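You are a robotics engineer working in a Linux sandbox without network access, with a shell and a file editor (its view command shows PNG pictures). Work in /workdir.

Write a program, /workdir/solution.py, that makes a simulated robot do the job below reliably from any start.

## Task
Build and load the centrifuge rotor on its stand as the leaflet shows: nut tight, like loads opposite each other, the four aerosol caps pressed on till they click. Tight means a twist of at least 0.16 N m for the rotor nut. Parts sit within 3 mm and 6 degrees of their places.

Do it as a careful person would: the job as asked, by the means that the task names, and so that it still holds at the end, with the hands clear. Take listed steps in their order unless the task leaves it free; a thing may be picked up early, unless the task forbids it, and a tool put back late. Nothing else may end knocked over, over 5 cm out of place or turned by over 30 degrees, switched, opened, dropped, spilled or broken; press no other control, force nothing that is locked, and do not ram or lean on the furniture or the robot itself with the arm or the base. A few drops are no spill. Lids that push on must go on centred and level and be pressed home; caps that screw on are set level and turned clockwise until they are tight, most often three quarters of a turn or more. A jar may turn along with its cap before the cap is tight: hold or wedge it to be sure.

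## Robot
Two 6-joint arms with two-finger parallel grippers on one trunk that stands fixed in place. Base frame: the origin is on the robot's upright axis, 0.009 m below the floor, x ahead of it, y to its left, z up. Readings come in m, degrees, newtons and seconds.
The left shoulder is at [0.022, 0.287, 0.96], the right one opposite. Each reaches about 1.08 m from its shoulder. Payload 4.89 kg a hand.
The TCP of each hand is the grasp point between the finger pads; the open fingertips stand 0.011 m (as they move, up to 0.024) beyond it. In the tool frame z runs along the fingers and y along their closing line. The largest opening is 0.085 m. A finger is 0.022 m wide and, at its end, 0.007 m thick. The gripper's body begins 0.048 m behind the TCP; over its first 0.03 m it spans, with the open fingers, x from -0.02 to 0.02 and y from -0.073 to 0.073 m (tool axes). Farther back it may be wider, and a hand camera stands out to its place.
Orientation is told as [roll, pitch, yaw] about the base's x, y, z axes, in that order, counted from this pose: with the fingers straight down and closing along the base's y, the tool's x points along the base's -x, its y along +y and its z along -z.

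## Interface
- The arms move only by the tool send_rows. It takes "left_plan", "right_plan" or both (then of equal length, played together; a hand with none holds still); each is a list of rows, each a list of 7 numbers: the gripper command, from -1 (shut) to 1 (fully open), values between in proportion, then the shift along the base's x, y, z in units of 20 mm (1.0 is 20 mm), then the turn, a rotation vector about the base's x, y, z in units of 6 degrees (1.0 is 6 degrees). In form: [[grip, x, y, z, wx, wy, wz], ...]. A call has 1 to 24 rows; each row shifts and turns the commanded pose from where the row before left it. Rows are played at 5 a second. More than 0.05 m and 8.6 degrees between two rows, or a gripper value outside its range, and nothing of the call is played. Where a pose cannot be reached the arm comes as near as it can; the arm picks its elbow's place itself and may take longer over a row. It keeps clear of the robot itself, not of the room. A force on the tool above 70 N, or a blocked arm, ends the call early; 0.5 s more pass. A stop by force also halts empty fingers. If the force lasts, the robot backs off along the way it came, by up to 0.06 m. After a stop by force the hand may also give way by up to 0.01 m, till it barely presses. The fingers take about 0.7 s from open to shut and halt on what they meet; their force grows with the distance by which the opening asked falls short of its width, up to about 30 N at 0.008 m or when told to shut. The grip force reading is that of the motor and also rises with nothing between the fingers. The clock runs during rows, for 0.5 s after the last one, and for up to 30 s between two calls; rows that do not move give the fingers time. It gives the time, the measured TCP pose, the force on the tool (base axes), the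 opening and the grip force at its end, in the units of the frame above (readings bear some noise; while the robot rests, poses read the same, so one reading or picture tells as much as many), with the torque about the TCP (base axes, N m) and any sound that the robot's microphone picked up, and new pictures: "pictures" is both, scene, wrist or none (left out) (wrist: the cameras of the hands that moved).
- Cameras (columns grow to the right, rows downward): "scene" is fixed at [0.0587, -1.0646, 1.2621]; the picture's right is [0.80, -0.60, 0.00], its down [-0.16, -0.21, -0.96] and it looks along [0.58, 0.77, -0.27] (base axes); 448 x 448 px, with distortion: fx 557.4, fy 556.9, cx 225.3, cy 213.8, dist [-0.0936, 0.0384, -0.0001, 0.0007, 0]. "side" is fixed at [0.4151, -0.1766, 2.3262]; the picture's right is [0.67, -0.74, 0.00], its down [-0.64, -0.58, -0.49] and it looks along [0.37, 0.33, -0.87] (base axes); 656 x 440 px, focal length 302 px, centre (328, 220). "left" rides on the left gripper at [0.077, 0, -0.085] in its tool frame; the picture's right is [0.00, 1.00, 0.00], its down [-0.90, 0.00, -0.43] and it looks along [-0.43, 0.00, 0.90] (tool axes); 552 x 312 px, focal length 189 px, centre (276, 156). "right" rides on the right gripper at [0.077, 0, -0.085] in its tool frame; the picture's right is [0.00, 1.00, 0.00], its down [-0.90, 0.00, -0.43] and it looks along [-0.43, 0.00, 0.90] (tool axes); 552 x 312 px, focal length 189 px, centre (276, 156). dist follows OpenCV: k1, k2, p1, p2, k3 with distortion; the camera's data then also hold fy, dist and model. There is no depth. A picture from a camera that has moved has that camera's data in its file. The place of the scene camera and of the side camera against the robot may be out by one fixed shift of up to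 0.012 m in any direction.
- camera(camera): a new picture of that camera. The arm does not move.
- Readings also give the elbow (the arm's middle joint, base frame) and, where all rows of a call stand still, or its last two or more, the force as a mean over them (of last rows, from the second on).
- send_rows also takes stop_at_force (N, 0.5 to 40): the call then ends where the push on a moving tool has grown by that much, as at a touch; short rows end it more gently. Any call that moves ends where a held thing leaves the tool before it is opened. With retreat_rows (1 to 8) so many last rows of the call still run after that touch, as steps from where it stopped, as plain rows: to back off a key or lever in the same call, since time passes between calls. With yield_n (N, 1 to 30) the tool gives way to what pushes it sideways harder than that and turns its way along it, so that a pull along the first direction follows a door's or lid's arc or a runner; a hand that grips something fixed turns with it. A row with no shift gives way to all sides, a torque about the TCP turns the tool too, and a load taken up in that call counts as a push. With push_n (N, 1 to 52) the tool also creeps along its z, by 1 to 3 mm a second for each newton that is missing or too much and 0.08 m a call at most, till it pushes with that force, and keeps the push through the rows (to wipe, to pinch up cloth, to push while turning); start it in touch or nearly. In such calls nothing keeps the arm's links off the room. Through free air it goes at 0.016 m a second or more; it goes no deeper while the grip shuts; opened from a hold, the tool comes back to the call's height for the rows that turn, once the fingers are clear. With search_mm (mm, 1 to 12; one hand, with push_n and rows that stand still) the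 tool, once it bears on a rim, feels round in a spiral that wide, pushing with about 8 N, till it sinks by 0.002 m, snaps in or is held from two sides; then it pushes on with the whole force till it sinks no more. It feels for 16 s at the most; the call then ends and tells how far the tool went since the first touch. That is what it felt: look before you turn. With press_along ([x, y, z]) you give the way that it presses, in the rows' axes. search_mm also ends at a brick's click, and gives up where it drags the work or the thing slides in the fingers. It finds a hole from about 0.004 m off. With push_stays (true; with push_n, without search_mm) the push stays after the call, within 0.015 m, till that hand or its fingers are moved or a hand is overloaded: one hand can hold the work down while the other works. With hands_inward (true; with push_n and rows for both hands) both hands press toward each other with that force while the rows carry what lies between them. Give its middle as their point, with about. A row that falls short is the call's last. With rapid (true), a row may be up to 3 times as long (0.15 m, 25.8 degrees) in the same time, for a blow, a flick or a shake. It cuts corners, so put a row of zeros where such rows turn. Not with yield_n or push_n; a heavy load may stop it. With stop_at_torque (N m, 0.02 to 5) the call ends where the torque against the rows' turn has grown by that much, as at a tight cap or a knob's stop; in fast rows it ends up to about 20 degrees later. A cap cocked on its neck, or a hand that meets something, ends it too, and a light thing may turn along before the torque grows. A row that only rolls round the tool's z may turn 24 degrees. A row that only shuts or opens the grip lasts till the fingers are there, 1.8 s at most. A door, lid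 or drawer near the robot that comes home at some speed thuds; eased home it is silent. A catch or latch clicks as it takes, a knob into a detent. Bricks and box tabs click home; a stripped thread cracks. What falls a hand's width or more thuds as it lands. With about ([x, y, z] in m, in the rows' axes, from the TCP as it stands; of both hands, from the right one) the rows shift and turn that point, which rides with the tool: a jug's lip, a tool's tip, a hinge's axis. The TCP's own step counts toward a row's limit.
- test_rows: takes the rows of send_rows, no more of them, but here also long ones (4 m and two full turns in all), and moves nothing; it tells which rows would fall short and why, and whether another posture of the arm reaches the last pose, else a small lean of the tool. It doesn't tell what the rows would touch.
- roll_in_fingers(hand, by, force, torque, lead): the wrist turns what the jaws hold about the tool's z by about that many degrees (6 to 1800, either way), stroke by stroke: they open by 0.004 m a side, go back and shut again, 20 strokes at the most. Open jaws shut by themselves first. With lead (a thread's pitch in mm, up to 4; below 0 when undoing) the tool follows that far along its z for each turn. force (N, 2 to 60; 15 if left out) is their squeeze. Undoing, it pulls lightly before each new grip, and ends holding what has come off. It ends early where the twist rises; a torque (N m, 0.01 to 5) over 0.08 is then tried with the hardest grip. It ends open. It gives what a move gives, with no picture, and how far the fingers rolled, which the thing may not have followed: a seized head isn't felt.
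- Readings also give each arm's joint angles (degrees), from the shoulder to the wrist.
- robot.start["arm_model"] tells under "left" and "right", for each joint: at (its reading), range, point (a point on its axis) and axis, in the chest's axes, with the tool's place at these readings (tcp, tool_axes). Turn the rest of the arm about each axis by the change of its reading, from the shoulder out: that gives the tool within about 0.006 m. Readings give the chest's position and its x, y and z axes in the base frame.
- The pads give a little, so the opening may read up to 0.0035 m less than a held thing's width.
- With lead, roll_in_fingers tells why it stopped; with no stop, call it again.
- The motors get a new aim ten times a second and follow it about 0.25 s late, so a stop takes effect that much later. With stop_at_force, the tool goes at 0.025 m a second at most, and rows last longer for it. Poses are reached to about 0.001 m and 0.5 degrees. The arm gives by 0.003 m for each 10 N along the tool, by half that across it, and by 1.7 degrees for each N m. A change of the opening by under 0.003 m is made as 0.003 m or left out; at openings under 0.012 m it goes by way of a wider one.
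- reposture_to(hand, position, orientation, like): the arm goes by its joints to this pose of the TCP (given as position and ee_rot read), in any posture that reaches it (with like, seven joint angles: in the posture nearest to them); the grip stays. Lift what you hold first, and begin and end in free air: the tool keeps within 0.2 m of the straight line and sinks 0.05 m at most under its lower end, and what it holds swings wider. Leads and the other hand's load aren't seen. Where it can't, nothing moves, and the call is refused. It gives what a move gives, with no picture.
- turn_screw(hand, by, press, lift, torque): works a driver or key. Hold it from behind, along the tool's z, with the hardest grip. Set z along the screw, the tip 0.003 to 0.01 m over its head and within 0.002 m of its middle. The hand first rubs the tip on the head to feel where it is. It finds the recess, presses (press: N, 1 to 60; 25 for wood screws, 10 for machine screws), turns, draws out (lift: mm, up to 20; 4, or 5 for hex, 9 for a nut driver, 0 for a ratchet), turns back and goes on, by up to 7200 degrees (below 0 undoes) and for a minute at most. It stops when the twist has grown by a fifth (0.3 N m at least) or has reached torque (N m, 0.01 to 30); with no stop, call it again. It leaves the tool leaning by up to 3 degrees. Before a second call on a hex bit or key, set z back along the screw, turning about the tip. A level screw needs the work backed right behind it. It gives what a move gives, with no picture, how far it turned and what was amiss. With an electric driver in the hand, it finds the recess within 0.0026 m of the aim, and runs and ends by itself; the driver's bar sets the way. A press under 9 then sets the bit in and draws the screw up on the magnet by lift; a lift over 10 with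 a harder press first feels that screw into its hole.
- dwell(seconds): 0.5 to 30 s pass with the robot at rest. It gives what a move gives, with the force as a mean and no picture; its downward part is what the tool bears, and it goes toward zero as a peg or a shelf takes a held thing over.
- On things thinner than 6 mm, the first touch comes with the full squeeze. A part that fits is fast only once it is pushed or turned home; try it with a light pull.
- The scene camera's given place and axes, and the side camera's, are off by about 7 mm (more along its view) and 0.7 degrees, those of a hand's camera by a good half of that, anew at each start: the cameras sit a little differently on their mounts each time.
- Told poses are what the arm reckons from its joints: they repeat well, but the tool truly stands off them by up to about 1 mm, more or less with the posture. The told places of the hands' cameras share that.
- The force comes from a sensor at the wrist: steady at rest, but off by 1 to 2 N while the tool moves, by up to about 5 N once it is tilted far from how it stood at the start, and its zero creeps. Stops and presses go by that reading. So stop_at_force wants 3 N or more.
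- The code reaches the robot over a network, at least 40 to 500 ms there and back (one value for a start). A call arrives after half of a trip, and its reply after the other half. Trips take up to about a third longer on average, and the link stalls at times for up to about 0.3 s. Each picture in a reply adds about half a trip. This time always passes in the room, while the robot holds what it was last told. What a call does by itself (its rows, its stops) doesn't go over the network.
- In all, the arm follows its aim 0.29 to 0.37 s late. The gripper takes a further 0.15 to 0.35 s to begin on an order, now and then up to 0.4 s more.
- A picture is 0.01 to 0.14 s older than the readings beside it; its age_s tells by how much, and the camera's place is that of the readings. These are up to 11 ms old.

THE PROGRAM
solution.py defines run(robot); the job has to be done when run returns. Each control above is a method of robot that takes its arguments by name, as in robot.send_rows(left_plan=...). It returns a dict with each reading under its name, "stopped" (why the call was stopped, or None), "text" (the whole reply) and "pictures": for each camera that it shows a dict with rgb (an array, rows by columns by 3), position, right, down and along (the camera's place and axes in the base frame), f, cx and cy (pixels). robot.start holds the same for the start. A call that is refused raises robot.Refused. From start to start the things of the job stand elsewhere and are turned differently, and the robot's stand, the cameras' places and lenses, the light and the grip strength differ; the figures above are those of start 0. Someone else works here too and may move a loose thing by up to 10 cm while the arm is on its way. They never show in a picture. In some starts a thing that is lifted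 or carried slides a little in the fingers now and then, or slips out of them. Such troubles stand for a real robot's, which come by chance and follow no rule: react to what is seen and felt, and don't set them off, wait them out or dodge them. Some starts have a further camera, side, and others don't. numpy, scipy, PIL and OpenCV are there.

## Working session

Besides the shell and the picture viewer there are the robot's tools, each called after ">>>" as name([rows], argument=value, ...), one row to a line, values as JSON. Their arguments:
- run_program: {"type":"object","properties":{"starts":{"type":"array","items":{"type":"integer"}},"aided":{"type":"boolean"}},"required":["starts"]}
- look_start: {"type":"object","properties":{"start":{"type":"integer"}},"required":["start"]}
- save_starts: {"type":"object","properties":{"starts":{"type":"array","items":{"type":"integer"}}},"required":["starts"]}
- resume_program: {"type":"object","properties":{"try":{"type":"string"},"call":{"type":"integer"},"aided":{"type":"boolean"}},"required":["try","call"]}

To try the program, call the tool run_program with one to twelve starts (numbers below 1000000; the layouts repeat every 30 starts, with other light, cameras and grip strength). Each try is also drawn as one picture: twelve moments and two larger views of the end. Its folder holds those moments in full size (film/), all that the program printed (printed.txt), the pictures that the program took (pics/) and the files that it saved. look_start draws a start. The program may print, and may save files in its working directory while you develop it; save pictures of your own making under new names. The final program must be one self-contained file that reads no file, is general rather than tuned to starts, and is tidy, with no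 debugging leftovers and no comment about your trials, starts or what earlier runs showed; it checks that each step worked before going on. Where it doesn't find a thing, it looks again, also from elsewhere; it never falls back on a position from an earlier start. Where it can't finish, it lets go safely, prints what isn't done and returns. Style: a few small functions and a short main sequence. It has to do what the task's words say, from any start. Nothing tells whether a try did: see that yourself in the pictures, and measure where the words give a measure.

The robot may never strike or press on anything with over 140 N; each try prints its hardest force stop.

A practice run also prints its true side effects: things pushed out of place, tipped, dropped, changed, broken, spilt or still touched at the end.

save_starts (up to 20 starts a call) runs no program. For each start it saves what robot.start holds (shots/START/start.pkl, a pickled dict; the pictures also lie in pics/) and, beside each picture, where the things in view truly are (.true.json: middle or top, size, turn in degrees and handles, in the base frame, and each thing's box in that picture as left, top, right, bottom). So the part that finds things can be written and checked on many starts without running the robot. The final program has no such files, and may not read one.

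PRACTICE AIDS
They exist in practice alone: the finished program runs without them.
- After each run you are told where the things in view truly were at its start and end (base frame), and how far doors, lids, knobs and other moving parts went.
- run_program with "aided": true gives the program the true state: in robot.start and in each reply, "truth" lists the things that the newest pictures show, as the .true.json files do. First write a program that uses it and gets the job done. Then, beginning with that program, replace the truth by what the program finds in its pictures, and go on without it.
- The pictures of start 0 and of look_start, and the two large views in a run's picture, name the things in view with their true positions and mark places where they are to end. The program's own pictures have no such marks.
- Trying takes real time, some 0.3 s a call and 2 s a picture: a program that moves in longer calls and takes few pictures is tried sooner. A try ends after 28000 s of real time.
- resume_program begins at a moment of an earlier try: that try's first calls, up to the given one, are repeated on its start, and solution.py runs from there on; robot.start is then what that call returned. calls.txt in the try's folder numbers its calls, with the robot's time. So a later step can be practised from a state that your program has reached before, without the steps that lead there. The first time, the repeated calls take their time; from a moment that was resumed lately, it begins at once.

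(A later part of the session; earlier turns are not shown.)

View /workdir/view/a.png

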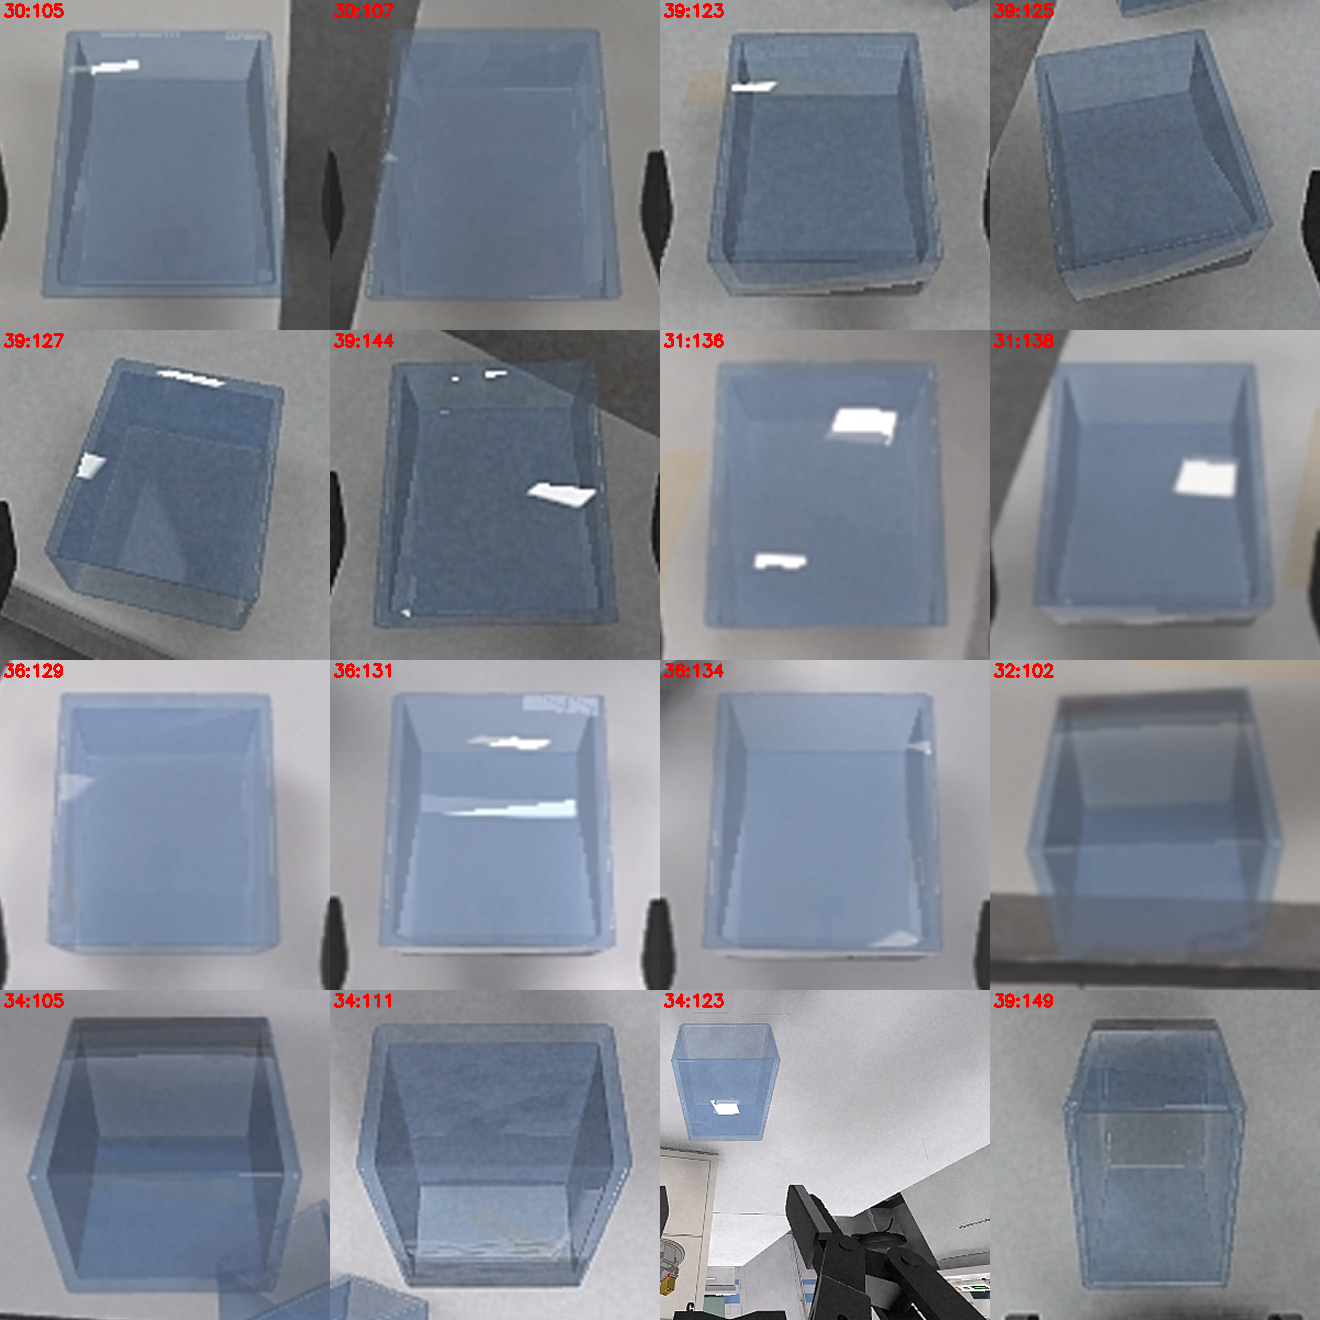

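```bash
cd /workdir/dev; wc -l src/*; cat src/1_* src/2_*
```

```text
  139 src/1_geometry.py
  116 src/2_parts.py
  208 src/3_vision.py
  149 src/4_find.py
  132 src/5_arm.py
  215 src/6_plan.py
  170 src/7_bench.py
  332 src/8_handle.py
  107 src/9_job.py
 1568 total
"""Builds and loads a swing-out centrifuge rotor.

The hand cameras find each part by fitting its edge model to their pictures. A small planner picks
hand, grasp and path, and sets a part down in between where one grasp won't do. Places are 4 x 4
poses in the bench frame: the base frame, raised so that the bench top is at z = 0.
"""
from collections import Counter, namedtuple
from copy import copy
from functools import cached_property, lru_cache
from itertools import product

import cv2
import numpy as np
from numpy.linalg import inv, norm
from scipy.spatial.transform import Rotation

X, Y, Z = np.eye(3)
MM = 0.001


# ---------------------------------------------------------------- geometry

def shift(p):
    T = np.eye(4)
    T[:3, 3] = p
    return T


def nudge(x):
    """Pose from a shift and a rotation vector."""
    T = shift(x[:3])
    T[:3, :3] = cv2.Rodrigues(np.array(x[3:6], float))[0]
    return T


def turn(axis, degrees):
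    return nudge([0, 0, 0, *(axis * np.radians(degrees))])


def gap(A, B):
    """Shift and rotation vector (degrees) that take pose A to pose B."""
    return B[:3, 3] - A[:3, 3], Rotation.from_matrix(B[:3, :3] @ A[:3, :3].T).as_rotvec(degrees=True)


def apply(T, points):
    return points @ T[:3, :3].T + T[:3, 3]


def apply_each(poses, points):
    return points @ poses[:, :3, :3].transpose(0, 2, 1) + poses[:, None, :3, 3]


def unit(v):
    return v / (norm(v, axis=-1, keepdims=True) + 1e-12)


def dot(a, b):
    return (a * b).sum(-1)


def grid(*axes):
    return np.stack(np.meshgrid(*axes, indexing="ij"), -1).reshape(-1, len(axes)).astype(float)


class Prism:
    """Convex prism (given in mm) as edge samples and bounding planes; without a top, a drawn line."""

    def __init__(self, outline, foot, top=None, at=np.eye(4)):
        a = np.c_[outline, np.zeros(len(outline))] * MM
        b, up = np.roll(a, -1, 0), np.tile(Z, (len(a), 1))
        side, low = unit(np.cross(b - a, Z)), foot * MM * Z
        self.solid = top is not None
        edges = [(a + low, b + low, up, up, True)]
        if self.solid:
            high = top * MM * Z
            edges = [(a + low, b + low, side, -up, True), (a + high, b + high, side, up, True),
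                     (a + low, a + high, side, np.roll(side, 1, 0), len(a) < 9)]
            normals = np.r_[side, [Z, -Z]] @ at[:3, :3].T
            self.planes = np.c_[normals, np.r_[dot(side, a), high[2], -low[2]] + normals @ at[:3, 3]]
        rows = [(p + t * (q - p), unit(q - p), m, n, np.full(3, sharp))
                for *ends, sharp in edges for p, q, m, n in zip(*ends)
                for t in np.linspace(0, 1, 2 * int(norm(q - p) / 0.002 + 1) + 1)[1::2]]
        self.samples = np.array(rows)
        self.samples[:, :4] = self.samples[:, :4] @ at[:3, :3].T
        self.samples[:, 0] += at[:3, 3]


def box(size_x, size_y, foot, top=None, x=0.0, y=0.0, **kw):
    corners = np.array([[-1, -1], [1, -1], [1, 1], [-1, 1]])
    return Prism(corners * [size_x / 2, size_y / 2] + [x, y], foot, top, **kw)


def disc(diameter, foot, top=None, y=0.0, **kw):
    n = 4 * round(3 + diameter / 12)
    t = np.arange(n) * 2 * np.pi / n
    radius = diameter / 2 / np.cos(np.pi / n) ** 0.7
    return Prism(radius * np.c_[np.cos(t), np.sin(t)] + [0, y], foot, top, **kw)


class Shape:
    """Union of prisms."""

    def __init__(self, *prisms):
        planes = [p.planes for p in prisms if p.solid]
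        self.planes = np.concatenate(planes).astype(np.float32)
        self.firsts = np.cumsum([0] + [len(p) for p in planes[:-1]])
        samples = np.random.default_rng(0).permutation(np.concatenate([p.samples for p in prisms]))
        p, _, m, n, sharp = samples.transpose(1, 0, 2)
        filled = sum(self.distance(p + 2e-4 * d) < -1e-5 for d in (m + n, m - n, n - m))
        real = np.where(sharp[:, 0] > 0, filled % 2 == 0, filled == 0)
        self.points, self.tangents, self.face_a, self.face_b, sharp = samples[real].transpose(1, 0, 2)
        self.sharp = sharp[:, 0] > 0
        self.centre = (p.min(0) + p.max(0)) / 2
        self.radius = norm(p - self.centre, axis=1).max()

    def heights(self, points):
        return points.astype(np.float32) @ self.planes[:, :3].T - self.planes[:, 3]

    def distance(self, points):
        return np.maximum.reduceat(self.heights(points), self.firsts, -1).min(-1)

    def hides(self, points, eye):
        """For each point, whether the shape lies between it and the eye."""
        ray = unit(points - eye)
        hidden = norm(self.centre - eye - ray * (ray @ (self.centre - eye))[:, None], axis=1) < self.radius
        if hidden.any():
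            a, b = self.heights(points[hidden]) + 2e-4, self.heights(eye) + 2e-4
            t = a / np.where(a == b, 1e-9, a - b)
            enter = np.maximum.reduceat(np.where(a >= b, t, 0), self.firsts, 1)
            leave = np.minimum.reduceat(np.where(a < b, t, 1), self.firsts, 1)
            hidden[hidden] = (enter < leave).any(1)
        return hidden

    def facing(self, eye):
        """Indices of the samples on edges and outlines that are turned to the eye."""
        a, b = dot(eye - self.points, self.face_a) > 0, dot(eye - self.points, self.face_b) > 0
        return np.flatnonzero(np.where(self.sharp, a | b, a ^ b))


# ---------------------------------------------------------------- the parts

class Kind:
    """A sort of part. Its frame has z up through its middle, with the origin at its foot.

    folds: order of its symmetry about z (0: round); paint: half widths and height range (mm) of the
    piece that has its colour; widths: across x and y where it is gripped; depth: how far below its
    top the fingers reach; entry: how far above its seat it first meets the rotor; short: how far
    above its seat the fingers have to let it go.
    """

    def __init__(self, name, shape, colour, paint, folds, widths=(), depth=0, entry=0, short=0, foot=0):
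        self.name, self.shape, self.colour, self.folds = name, shape, colour, folds
        self.widths, self.depth, self.entry, self.short = np.array(widths) * MM, depth * MM, entry * MM, short * MM
        self.height = 2 * shape.centre[2]
        x, y, low, high = np.array(paint) * MM
        self.paint = grid([-x, 0, x], [-y, 0, y], [low, (low + high) / 2, high])
        self.span = 0.007 + 0.6 * y
        self.upright = shift(foot * MM * Z)

    def resting(self, R):
        """The pose in which it lies on the bench when turned by R, its middle over the origin."""
        middle = apply(R, self.shape.centre)
        return shift([-middle[0], -middle[1], -apply(R, self.shape.points)[:, 2].min()]) @ R

    @cached_property
    def rests(self):
        """The ways it can lie, the usual one first."""
        if self in (STAND, CROSS):
            return [self.upright]
        if self in TUBES:
            return [self.upright, self.resting(turn(Y, 89))]
        a, b = (87, 79) if self is BUCKET else (90, 90)
        flat, edge, over = (self.resting(R) for R in (turn(Y, a), turn(X, b), turn(Y, 180)))
        return [self.upright, flat, over] if self is NUT else [self.upright, flat, edge, over]


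def cross_shape():
    outlines = ([(34.7, 0), (67.5, 0), (67.5, 18.4), (64.7, 22), (34.7, 22)],
                [(67.5, 0), (76.6, 0), (76.6, 11), (67.5, 11)],
                [(76.6, 0), (87.8, 0), (87.8, 22), (79.4, 22), (76.6, 18.4)])
    prongs = [Prism(outline, -3.7, 3.7, at=turn(Z, angle) @ shift(side * MM * Y) @ turn(X, 90))
              for angle, side, outline in product((0, 90, 180, 270), (-31, 31), outlines)]
    return Shape(disc(33.7, 22, 46), disc(8.2, 46), box(69.4, 69.4, 0, 22), *prongs)


def adapter_kind(colour, bore, places):
    shape = Shape(box(28.7, 44.7, 2.7, 83), box(22, 38, 0, 2.7), *(disc(bore, 83, y=y) for y in places))
    return Kind(colour + " adapter", shape, colour, (11, 19, 8, 80), 2, (28.7, 44.7), depth=18, entry=69, short=7.5)


def tube_kind(colour, body, head, neck, length, entry):
    shape = Shape(disc(head, neck, length), disc(body, body / 3, neck), disc(body / 2, 0, body / 3))
    paint = (head / 4, head / 4, neck + 4, length - 3)
    return Kind(colour + " tube", shape, colour, paint, 0, (head, head), depth=20, entry=entry, foot=4)


PIVOT = shift(52.3 * MM * Z)
SPINDLE = box(14, 14, 50, 63.2), disc(7.8, 63.2, 109.5)
DRIVE = Kind("drive", Shape(*SPINDLE), "grey", (0, 0, 0, 0), 4)
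STAND = Kind("stand", Shape(disc(214.7, 0, 11), disc(200, 11, 13.4), disc(34, 13.4, 50), *SPINDLE),
             "grey", (62, 62, 11, 13), 4)
CROSS = Kind("cross", cross_shape(), "black", (27, 27, 8, 20), 4, (35, 35), depth=20, entry=60)
NUT = Kind("nut", Shape(disc(20, 0, 4), disc(32.5, 4, 20), disc(21.7, 20), disc(8, 20)), "blue", (9, 9, 6, 18), 0,
           (33, 33), depth=16, entry=6)
BUCKET = Kind("bucket", Shape(box(35.3, 51.2, 0, 74), box(30.5, 46.8, 74), box(41.6, 58, 62.5, 66.4),
                              disc(8, -34.8, 34.8, at=PIVOT @ turn(X, 90))),
              "dark", (13, 20, 20, 72), 2, (41.6, 58), depth=16, entry=58, short=2.5)
YELLOW_ADAPTER, RED_ADAPTER = ADAPTERS = adapter_kind("yellow", 13.9, (-11.5, 11.5)), adapter_kind("red", 17, (0,))
YELLOW_TUBE, RED_TUBE = TUBES = (tube_kind("yellow", 13.3, 15.9, 65.5, 84, 52),
                                 tube_kind("red", 16.4, 19.3, 89.4, 109, 70))
CAP = Kind("cap", Shape(box(42.1, 58, 0, 69)), "clear", (14, 22, 8, 61), 2, (42, 58), depth=28, entry=60)
RACK = Kind("rack", Shape(box(250, 34, 0, 40)), "grey", (0, 0, 0, 0), 2)
STOCK = {STAND: 1, CROSS: 1, YELLOW_ADAPTER: 2, RED_ADAPTER: 2, RED_TUBE: 2, YELLOW_TUBE: 4, NUT: 1, BUCKET: 4, CAP: 4}


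class Part:
    """A thing and where it is; it moves along with its holder, a hand or another part."""

    def __init__(self, kind, T, holder=None):
        self.kind, self.shape, self.holder = kind, kind.shape, holder
        self.T = self.picked_at = T
        self.fast = self.mouth_checked = False

    @property
    def T(self):
        return self.holder.T @ self.local if self.holder else self.local

    @T.setter
    def T(self, T):
        self.local = inv(self.holder.T) @ T if self.holder else T

    @property
    def middle(self):
        return apply(self.T, self.shape.centre)

    def pass_to(self, holder):
        T, self.holder = self.T, holder
        self.T = T


def fingertip(opening):
    """How far beyond the TCP the fingers end."""
    return -0.031 + 0.055 * np.sqrt(1 - ((opening / 2 - 0.0052) / 0.057) ** 2)


@lru_cache(None)
def gripper_shape(opening_mm):
    """What of the gripper may block its camera's view, in the tool frame."""
    tip, half = fingertip(opening_mm * MM) / MM, opening_mm / 2
    finger = [(half, tip - 45), (half + 20, tip - 45), (half + 16, tip - 14), (half + 9, tip + 1), (half, tip + 1)]
    links = [(10, -100), (60, -100), (half + 32, tip - 46), (half + 4, tip - 44), (10, -62)]
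    return Shape(box(42, 80, -140, -47), *(Prism(outline, -width, width, at=turn(Z, side) @ turn(X, 90))
                                           for outline, width in ((finger, 12), (links, 20)) for side in (90, -90)))
```

```bash
cd /workdir/dev; cat src/3_* src/4_*
```

```text
# ---------------------------------------------------------------- pictures

class View:
    """A hand camera's picture, with its edge and colour maps."""

    def __init__(self, arm, picture):
        self.arm, self.rgb = arm, picture["rgb"]
        self.f, self.centre = picture["f"], np.array([picture["cx"], picture["cy"]]) - 0.5
        self.told = shift(picture["position"])
        self.told[:3, :3] = Rotation.from_matrix(np.c_[picture["right"], picture["down"], picture["along"]]).as_matrix()
        self.gripper, self.tool = gripper_shape(round(arm.opening / MM)), arm.told

    @property
    def T(self):
        return shift(-self.arm.origin) @ self.told @ self.arm.mount

    def carried_along(self):
        """The same picture as if taken from where the hand is now: true to what the hand holds."""
        view = copy(self)
        view.told, view.unblocked = self.arm.told @ inv(self.tool) @ self.told, np.ones(self.rgb.shape[:2], bool)
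        return view

    def as_then(self, things):
        """The things, with the one in the hand where it was when the picture was taken."""
        tool = shift(-self.arm.origin) @ self.tool
        return [Part(t.kind, tool @ t.local) if t.holder is self.arm else t for t in things]

    def project(self, points, T=np.eye(4)):
        q = apply(inv(self.T) @ T, points)
        return self.f * q[..., :2] / np.maximum(q[..., 2:], 1e-3) + self.centre

    def inside(self, uv):
        return ((uv > 3) & (uv < np.array(self.rgb.shape[1::-1]) - 4)).all(-1)

    def pixels(self, uv):
        uv = np.clip(uv + 0.5, 0, np.array(self.rgb.shape[1::-1]) - 1).astype(int)
        return uv[..., 1], uv[..., 0]

    def shows(self, points, things=()):
        """Which points are in the picture and hidden neither by the gripper nor by the things."""
        uv, eye = self.project(points), self.T[:3, 3]
        seen = self.inside(uv) & self.unblocked[self.pixels(uv)]
        for thing in things:
            back = inv(thing.T)
            seen[seen] = ~thing.shape.hides(apply(back, points[seen]), apply(back, eye))
        return seen

    def covered(self, things):
        """The pixels that the things take up."""
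        mask = np.zeros(self.rgb.shape[:2], np.uint8)
        for thing in things:
            uv = self.project(thing.shape.points, thing.T)
            if self.inside(uv).any() and abs(uv).max() < 3000:
                cv2.fillConvexPoly(mask, cv2.convexHull(np.round(uv).astype(np.int32)), 1)
        return cv2.dilate(mask, np.ones((5, 5))) > 0

    @cached_property
    def unblocked(self):
        rows, columns = self.rgb.shape[:2]
        vu = grid(np.arange(1, rows, 3), np.arange(1, columns, 3))
        camera = inv(self.tool) @ self.told @ self.arm.mount
        ends = apply(camera, np.c_[(vu[:, ::-1] - self.centre) / self.f, np.ones(len(vu))])
        hidden = self.gripper.hides(ends, camera[:3, 3]).reshape(len(range(1, rows, 3)), -1)
        return cv2.resize(hidden.astype(np.float32), (columns, rows)) < 0.2

    @cached_property
    def lab(self):
        return cv2.GaussianBlur(cv2.cvtColor(self.rgb.astype(np.float32) / 255, cv2.COLOR_RGB2Lab), (0, 0), 0.6)

    @cached_property
    def slopes(self):
        """For twelve directions, how clearly an edge runs across them at or next to each pixel."""
        gx, gy = (cv2.Sobel(self.lab, -1, *order, scale=1 / 8) for order in ((1, 0), (0, 1)))
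        xx, xy, yy = (cv2.GaussianBlur(dot(a, b), (0, 0), 0.6) for a, b in ((gx, gx), (gx, gy), (gy, gy)))
        power, maps = xx + yy + 1e-6, []
        strength = power / (power + 1.5 + 0.5 * cv2.GaussianBlur(power, (0, 0), 3))
        for t in np.arange(12) * np.pi / 12:
            c, s = float(np.cos(t)), float(np.sin(t))
            aligned = (c * c * xx + 2 * c * s * xy + s * s * yy) / power
            maps.append(cv2.GaussianBlur(255 * strength * cv2.pow(aligned, 6), (0, 0), 0.8).astype(np.uint8))
        return np.array(maps)

    @cached_property
    def tint(self):
        """Logarithm of each colour channel over that of the white bench."""
        image = np.log(cv2.GaussianBlur(self.rgb.astype(np.float32), (0, 0), 1) + 8)
        spots = grid(np.arange(0.62, 1.1, 0.012), np.arange(-0.45, 0.45, 0.012), [0])
        bench = image[self.pixels(self.project(spots[self.shows(spots)]))]
        bench = bench if len(bench) > 20 else image[::8, ::8].reshape(-1, 3)
        return image - np.median(bench[bench.min(1) >= np.median(bench.min(1))], 0)

    @cached_property
    def colours(self):
        r, g, b = self.tint.transpose(2, 0, 1)
        blue = ((b - r > 0.42) & (b - g > 0.24)).astype(np.uint8)
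        for contour in cv2.findContours(blue, cv2.RETR_EXTERNAL, cv2.CHAIN_APPROX_SIMPLE)[0]:
            cv2.fillConvexPoly(blue, cv2.convexHull(contour), 1)
        grey = (g < -0.14) & (abs(b - r) < 0.22 - 0.1 * g)
        return {"red": (r - g > 0.45) & (g - b < 0.5 * (r - g)), "yellow": (g - b > 0.35) & (r - g < 0.4) & (r > g),
                "blue": blue > 0, "clear": (b - r > 0.12) & (b - r < 0.7) & (b - g > 0.04),
                "black": (g < -0.7) & (abs(g - r) < 0.25), "grey": grey & (g > -0.8), "dark": grey * np.minimum(-g, 1)}

    def nearest_edges(self, uv, normals, reach):
        """Offset along each normal to the likeliest edge, and how clear (0 to 1) that edge is."""
        s = np.arange(-np.ceil(reach) - 1.5, np.ceil(reach) + 1.6, 0.5)
        line = (uv[:, None] + s[:, None] * normals[:, None]).astype(np.float32)
        along = (normals[:, None, ::-1] * [1, -1]).astype(np.float32)
        profile = sum(cv2.remap(self.lab, line + k * along, None, cv2.INTER_CUBIC, borderMode=cv2.BORDER_REPLICATE)
                      for k in (-1, 0, 1)) / 3
        g, s = norm(profile[:, 2:] - profile[:, :-2], axis=2), s[2:-2]
        peaks = g[:, 1:-1] * ((g[:, 1:-1] >= g[:, :-2]) & (g[:, 1:-1] > g[:, 2:]))
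        i, k = np.arange(len(uv)), (np.sqrt(peaks) * np.exp(-(s / reach) ** 2)).argmax(1)
        a, b, c = g[i, k], g[i, k + 1], g[i, k + 2]
        offset = s[k] + np.clip((a - c) / (a - 2 * b + c - 1e-6), -1, 1) / 4
        return offset, peaks[i, k] ** 2 / (peaks[i, k] ** 2 + 4)


class Outline:
    """The edge samples of a part that a view should show."""

    def __init__(self, view, part, things=(), most=400):
        self.view, self.part = view, part
        shape, eye = part.shape, apply(inv(part.T), view.T[:3, 3])
        i = shape.facing(eye)[:most]
        i = i[~shape.hides(shape.points[i], eye)]
        opaque = [t for t in things if t is not part and t.kind is not CAP]
        seen = view.shows(apply(part.T, shape.points[i]), opaque)
        self.points, self.tangents = shape.points[i[seen]], shape.tangents[i[seen]]
        self.share = seen.sum() / max(len(seen), 1)
        self.weight = self.share / max(norm(eye - shape.centre), 0.2) ** 2

    def trace(self):
        """Places in the picture and the normals there."""
        uv, ahead = self.view.project(np.array([self.points, self.points + 1e-4 * self.tangents]), self.part.T)
        return uv, unit(ahead - uv)[:, ::-1] * [1, -1]

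    def likeness(self, offsets):
        """How well it lies on edges after each of these shifts, in the picture or in space."""
        uv, normals = self.trace()
        bins = np.round(np.arctan2(normals[:, 1], normals[:, 0]) * 12 / np.pi).astype(int) % 12
        if offsets.shape[1] == 2:
            moved = uv + offsets[:, None]
        else:
            moved = self.view.project(apply(self.part.T, self.points) + offsets[:, None])
        return self.view.slopes[(bins, *self.view.pixels(moved))].mean(1) / 255

    def match(self, reach):
        """Pairs the samples with edges; over a long reach, by sliding the whole outline."""
        uv, self.normals = self.trace()
        if reach > 6:
            offsets = grid(*[np.arange(-reach, reach + 1)] * 2)
            scores = self.likeness(offsets) * (1 - 0.1 * dot(offsets, offsets) / reach ** 2)
            self.targets, self.clarity = uv + offsets[scores.argmax()], np.full(len(uv), scores.max() ** 2)
        else:
            offset, self.clarity = self.view.nearest_edges(uv, self.normals, reach)
            self.targets = uv + offset[:, None] * self.normals

    def misses(self):
        return dot(self.view.project(self.points, self.part.T) - self.targets, self.normals)

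    def support(self):
        """The share of it that lies right on an edge."""
        self.match(1.5)
        return np.mean(self.clarity * (abs(self.misses()) < 0.8))


def outlines(views, parts, things=(), most=400):
    every = (Outline(view, part, things, most) for view in views for part in parts
             if view.inside(view.project(part.shape.points[:40], part.T)).sum() > 4)
    return [o for o in every if o.share > 0.15 and len(o.points) > 8]


def fit(lines, place, spread, reaches):
    """Adjusts the numbers that place() takes, each zero give or take its spread, till the outlines lie on edges."""
    spread = np.asarray(spread, float)
    x, free = np.zeros(len(spread)), np.eye(len(spread))[spread > 0]

    def misses(x):
        place(x * spread)
        return np.concatenate([o.misses() for o in lines])

    for reach in reaches if lines else ():
        for o in lines:
            o.match(reach)
        trust = np.concatenate([o.clarity * min(1, 80 * o.share / len(o.points)) for o in lines])
        r, step = misses(x), np.zeros(len(free))
        J = np.array([misses(x + 1e-3 * e) - r for e in free]).T / 1e-3
        for width in np.array([2, 1.4, 1, 1, 1]) * 0.3 * reach:
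            w = trust / (1 + ((r + J @ step) / width) ** 2) ** 2
            step = -np.linalg.solve(J.T @ (J * w[:, None]) + np.eye(len(free)), J.T @ (w * r) + free @ x)
        x = x + step @ free
        place(x * spread)


def refine(part, lines, frame, spread, reaches=(4, 3, 2, 1.5)):
    """Fits a part's pose; the spread is for shifts along and turns about the axes of the frame."""
    before = inv(frame) @ part.T

    def place(x):
        part.T = frame @ nudge(x) @ before

    fit(lines, place, spread, reaches)


def support(lines):
    return np.average([o.support() for o in lines], weights=[o.weight for o in lines]) if lines else 0.0


# ---------------------------------------------------------------- finding the parts

SLIDING = (0.01, 0.01, 0, 0, 0, 0.2)
BENCH_X, BENCH_Y = np.arange(0.5, 1.2, 0.005), np.arange(-0.65, 0.7, 0.005)
FOUND, SURE = 0.42, 0.6


def colour_share(views, kind, T, things=()):
    """How much of the part's painted piece shows its colour."""
    points, hits = apply(T, kind.paint), []
    for view in views:
        hits.extend(view.colours[kind.colour][view.pixels(view.project(points[view.shows(points, things)]))])
    return np.count_nonzero(hits) / max(len(hits), 1)


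def colour_spots(views, kind, rest, count, things=()):
    """Places over the bench, other than the things', at which the views agree on the kind's colour."""
    alike = [t for t in things if kind.colour in (t.kind.colour, "grey", "dark")]
    paint = apply(rest, kind.paint)
    cells = grid(BENCH_X, BENCH_Y, [paint[:, 2].min(), paint[:, 2].max()])
    votes, voters = np.zeros(len(cells)), np.full(len(cells), 0.3)
    for view in views:
        weight = view.shows(cells) * np.minimum(1, 0.12 / dot(cells - view.T[:3, 3], cells - view.T[:3, 3]))
        pixels = view.pixels(view.project(cells))
        free = ~view.covered(alike)[pixels]
        votes += weight * free * view.colours[kind.colour][pixels]
        voters += weight * np.where(free, 1, 0.4)
    share = (votes / voters).reshape(len(BENCH_X), len(BENCH_Y), 2).prod(2)
    size = max(1.0, np.ptp(paint[:, :2], axis=0).mean() / 0.015)
    score = cv2.GaussianBlur(share, (0, 0), size) - 0.8 * cv2.GaussianBlur(share, (0, 0), size + 3)
    spots = []
    while len(spots) < count and score.max() > 0.03:
        i, j = np.unravel_index(score.argmax(), score.shape)
        spots.append(np.array([BENCH_X[i], BENCH_Y[j], paint[:, 2].mean()]))
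        distance = np.hypot(BENCH_X[:, None] - BENCH_X[i], BENCH_Y - BENCH_Y[j])
        score *= np.interp(distance / kind.span, [1.3, 1.4, 3], [0, 0.6, 1])
    return spots


def turned_poses(kind, rest, spot):
    """The part in each of its distinct turns about the upright, with its painted piece at the spot."""
    standing = abs(rest[2, 2]) > 0.9
    span = (360 / kind.folds if kind.folds else 1) if standing else 180 if kind is CAP else 360
    centred = shift(-apply(rest, kind.paint).mean(0) * [1, 1, 0]) @ rest
    step = 4 if kind is CROSS or kind in TUBES else 10
    return [shift(spot * [1, 1, 0]) @ turn(Z, yaw) @ centred for yaw in np.arange(0, span, step)]


def best_views(views, spot, things, count):
    probes = spot + grid([-0.02, 0.02], [-0.02, 0.02], [-0.005, 0.02])
    worth = [view.shows(probes, things).mean() ** 2 / norm(view.T[:3, 3] - spot) for view in views]
    return [views[i] for i in np.argsort(worth)[::-1][:count] if worth[i] > 0.3 * max(worth)]


def match_at(views, kind, rest, spot, things):
    """The pose near the spot in which the kind fits the pictures best, and a score for it."""
    views = best_views(views, spot, things, 4)
    moves = grid(*[np.arange(-kind.span, kind.span, 0.002)] * 2, [0])
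    best, part = 0.0, Part(kind, rest)
    for T in turned_poses(kind, rest, spot):
        lines = outlines(views[:3], [Part(kind, T)], most=400 if kind is CROSS else 90)
        scores = sum(o.share * o.likeness(o.view.project(spot + moves) - o.view.project(spot)) for o in lines)
        scores = scores / (0.3 + sum(o.share for o in lines))
        if np.max(scores) > best:
            best, part.T = scores.max(), shift(moves[scores.argmax()]) @ T
    if not best:
        return 0.0, part
    refine(part, outlines(views, [part], things), shift(part.middle), SLIDING, (7, 4, 3, 2, 1.5))
    return presence(views, part, things), part


def presence(views, part, things):
    """How surely (0 to 1) the views show the part at its place."""
    others = [t for t in things if t is not part]
    return support(outlines(views, [part], others)) * min(1, 1.4 * colour_share(views, part.kind, part.T, others))


def overlaps(part, things):
    inner = apply(part.T, part.kind.paint)
    return any(t.kind is not RACK and t.shape.distance(apply(inv(t.T), inner)).min() < 0 for t in things)


def find(views, kind, rests, things, count, tries):
    """Up to so many parts of this kind that the views show besides the known things."""
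    found, doubtful = [], []
    places = [(rank, rest, spot) for rest in rests
              for rank, spot in enumerate(colour_spots(views, kind, rest, tries, things))]
    for _, rest, spot in sorted(places, key=lambda place: place[0]):
        if len(found) < count and all(p.shape.distance(apply(inv(p.T), spot)) > 0.005 for p in found):
            score, part = match_at(views, kind, rest, spot, things + found)
            note("match", kind.name, round(score, 2), part.middle)  #DEV
            if score > SURE and not overlaps(part, things + found):
                found.append(part)
            elif score > FOUND:
                doubtful.append((score, part))
    for _, part in sorted(doubtful, key=lambda match: -match[0]):
        if len(found) < count and not overlaps(part, things + found):
            found.append(part)
    return found


def mouth_evidence(views, cap, things):
    """Above zero if the cap is open at its foot: that end shows one blue wall less than the other."""
    ends = []
    for z in (0, CAP.height):
        face = apply(cap.T, grid(np.linspace(-0.013, 0.013, 5), np.linspace(-0.02, 0.02, 7), [z]))
        total = weight = 1e-9
        for view in views:
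            ray = face - view.T[:3, 3]
            behind = face - ray * np.clip(face[:, 2] / np.minimum(ray[:, 2], -0.01), -1, 0)[:, None]
            seen = view.shows(behind, [t for t in things if t is not cap])
            if seen.sum() > 8:
                r, _, b = view.tint[view.pixels(view.project(face[seen]))].T
                size = seen.sum() * (abs(ray[17] @ cap.T[:3, 2]) / dot(ray[17], ray[17])) ** 2
                total, weight = total + size * np.median(b - r), weight + size
        ends.append(total / weight)
    note("mouth", np.array(ends))  #DEV
    return ends[1] - ends[0]


def flip(cap):
    cap.T = cap.T @ shift(CAP.height * Z) @ turn(Y, 180)


def rough_match(views, kind, spot):
    """The kind's turn at a spot, from views that don't quite agree with each other yet."""
    offsets = grid(*[np.arange(-12, 13, 1.5)] * 2)
    views = best_views(views, spot, (), 4)
    return max((Part(kind, T) for T in turned_poses(kind, kind.upright, spot)),
               key=lambda part: sum(o.share * o.likeness(offsets).max()
                                    for o in outlines(views, [part], most=400 if kind is CROSS else 90)))


def calibrate(arms, views, parts, reaches):
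    """Fits the cameras' mounts and the bench's height, along with the parts that show them."""
    mounts, origins, poses = [a.mount for a in arms], [a.origin for a in arms], [p.T for p in parts]

    def place(x):
        for arm, mount, origin, change in zip(arms, mounts, origins, x[1:19].reshape(2, 9)):
            arm.mount, arm.origin = mount @ nudge(change), origin + change[6:] + x[0] * Z
        for part, T, (dx, dy, yaw) in zip(parts, poses, x[19:].reshape(-1, 3)):
            part.T = T @ nudge([dx, dy, 0, 0, 0, yaw])

    lines = [o for o in outlines(views, parts, parts, most=250) if o.share > 0.5 and o.weight > 3]
    spread = [0.01] + 2 * (3 * [0.005] + 3 * [0.01] + 3 * [2e-4]) + len(parts) * [0.01, 0.01, 0.1]
    fit(lines, place, spread, reaches)
    return support(lines)
```

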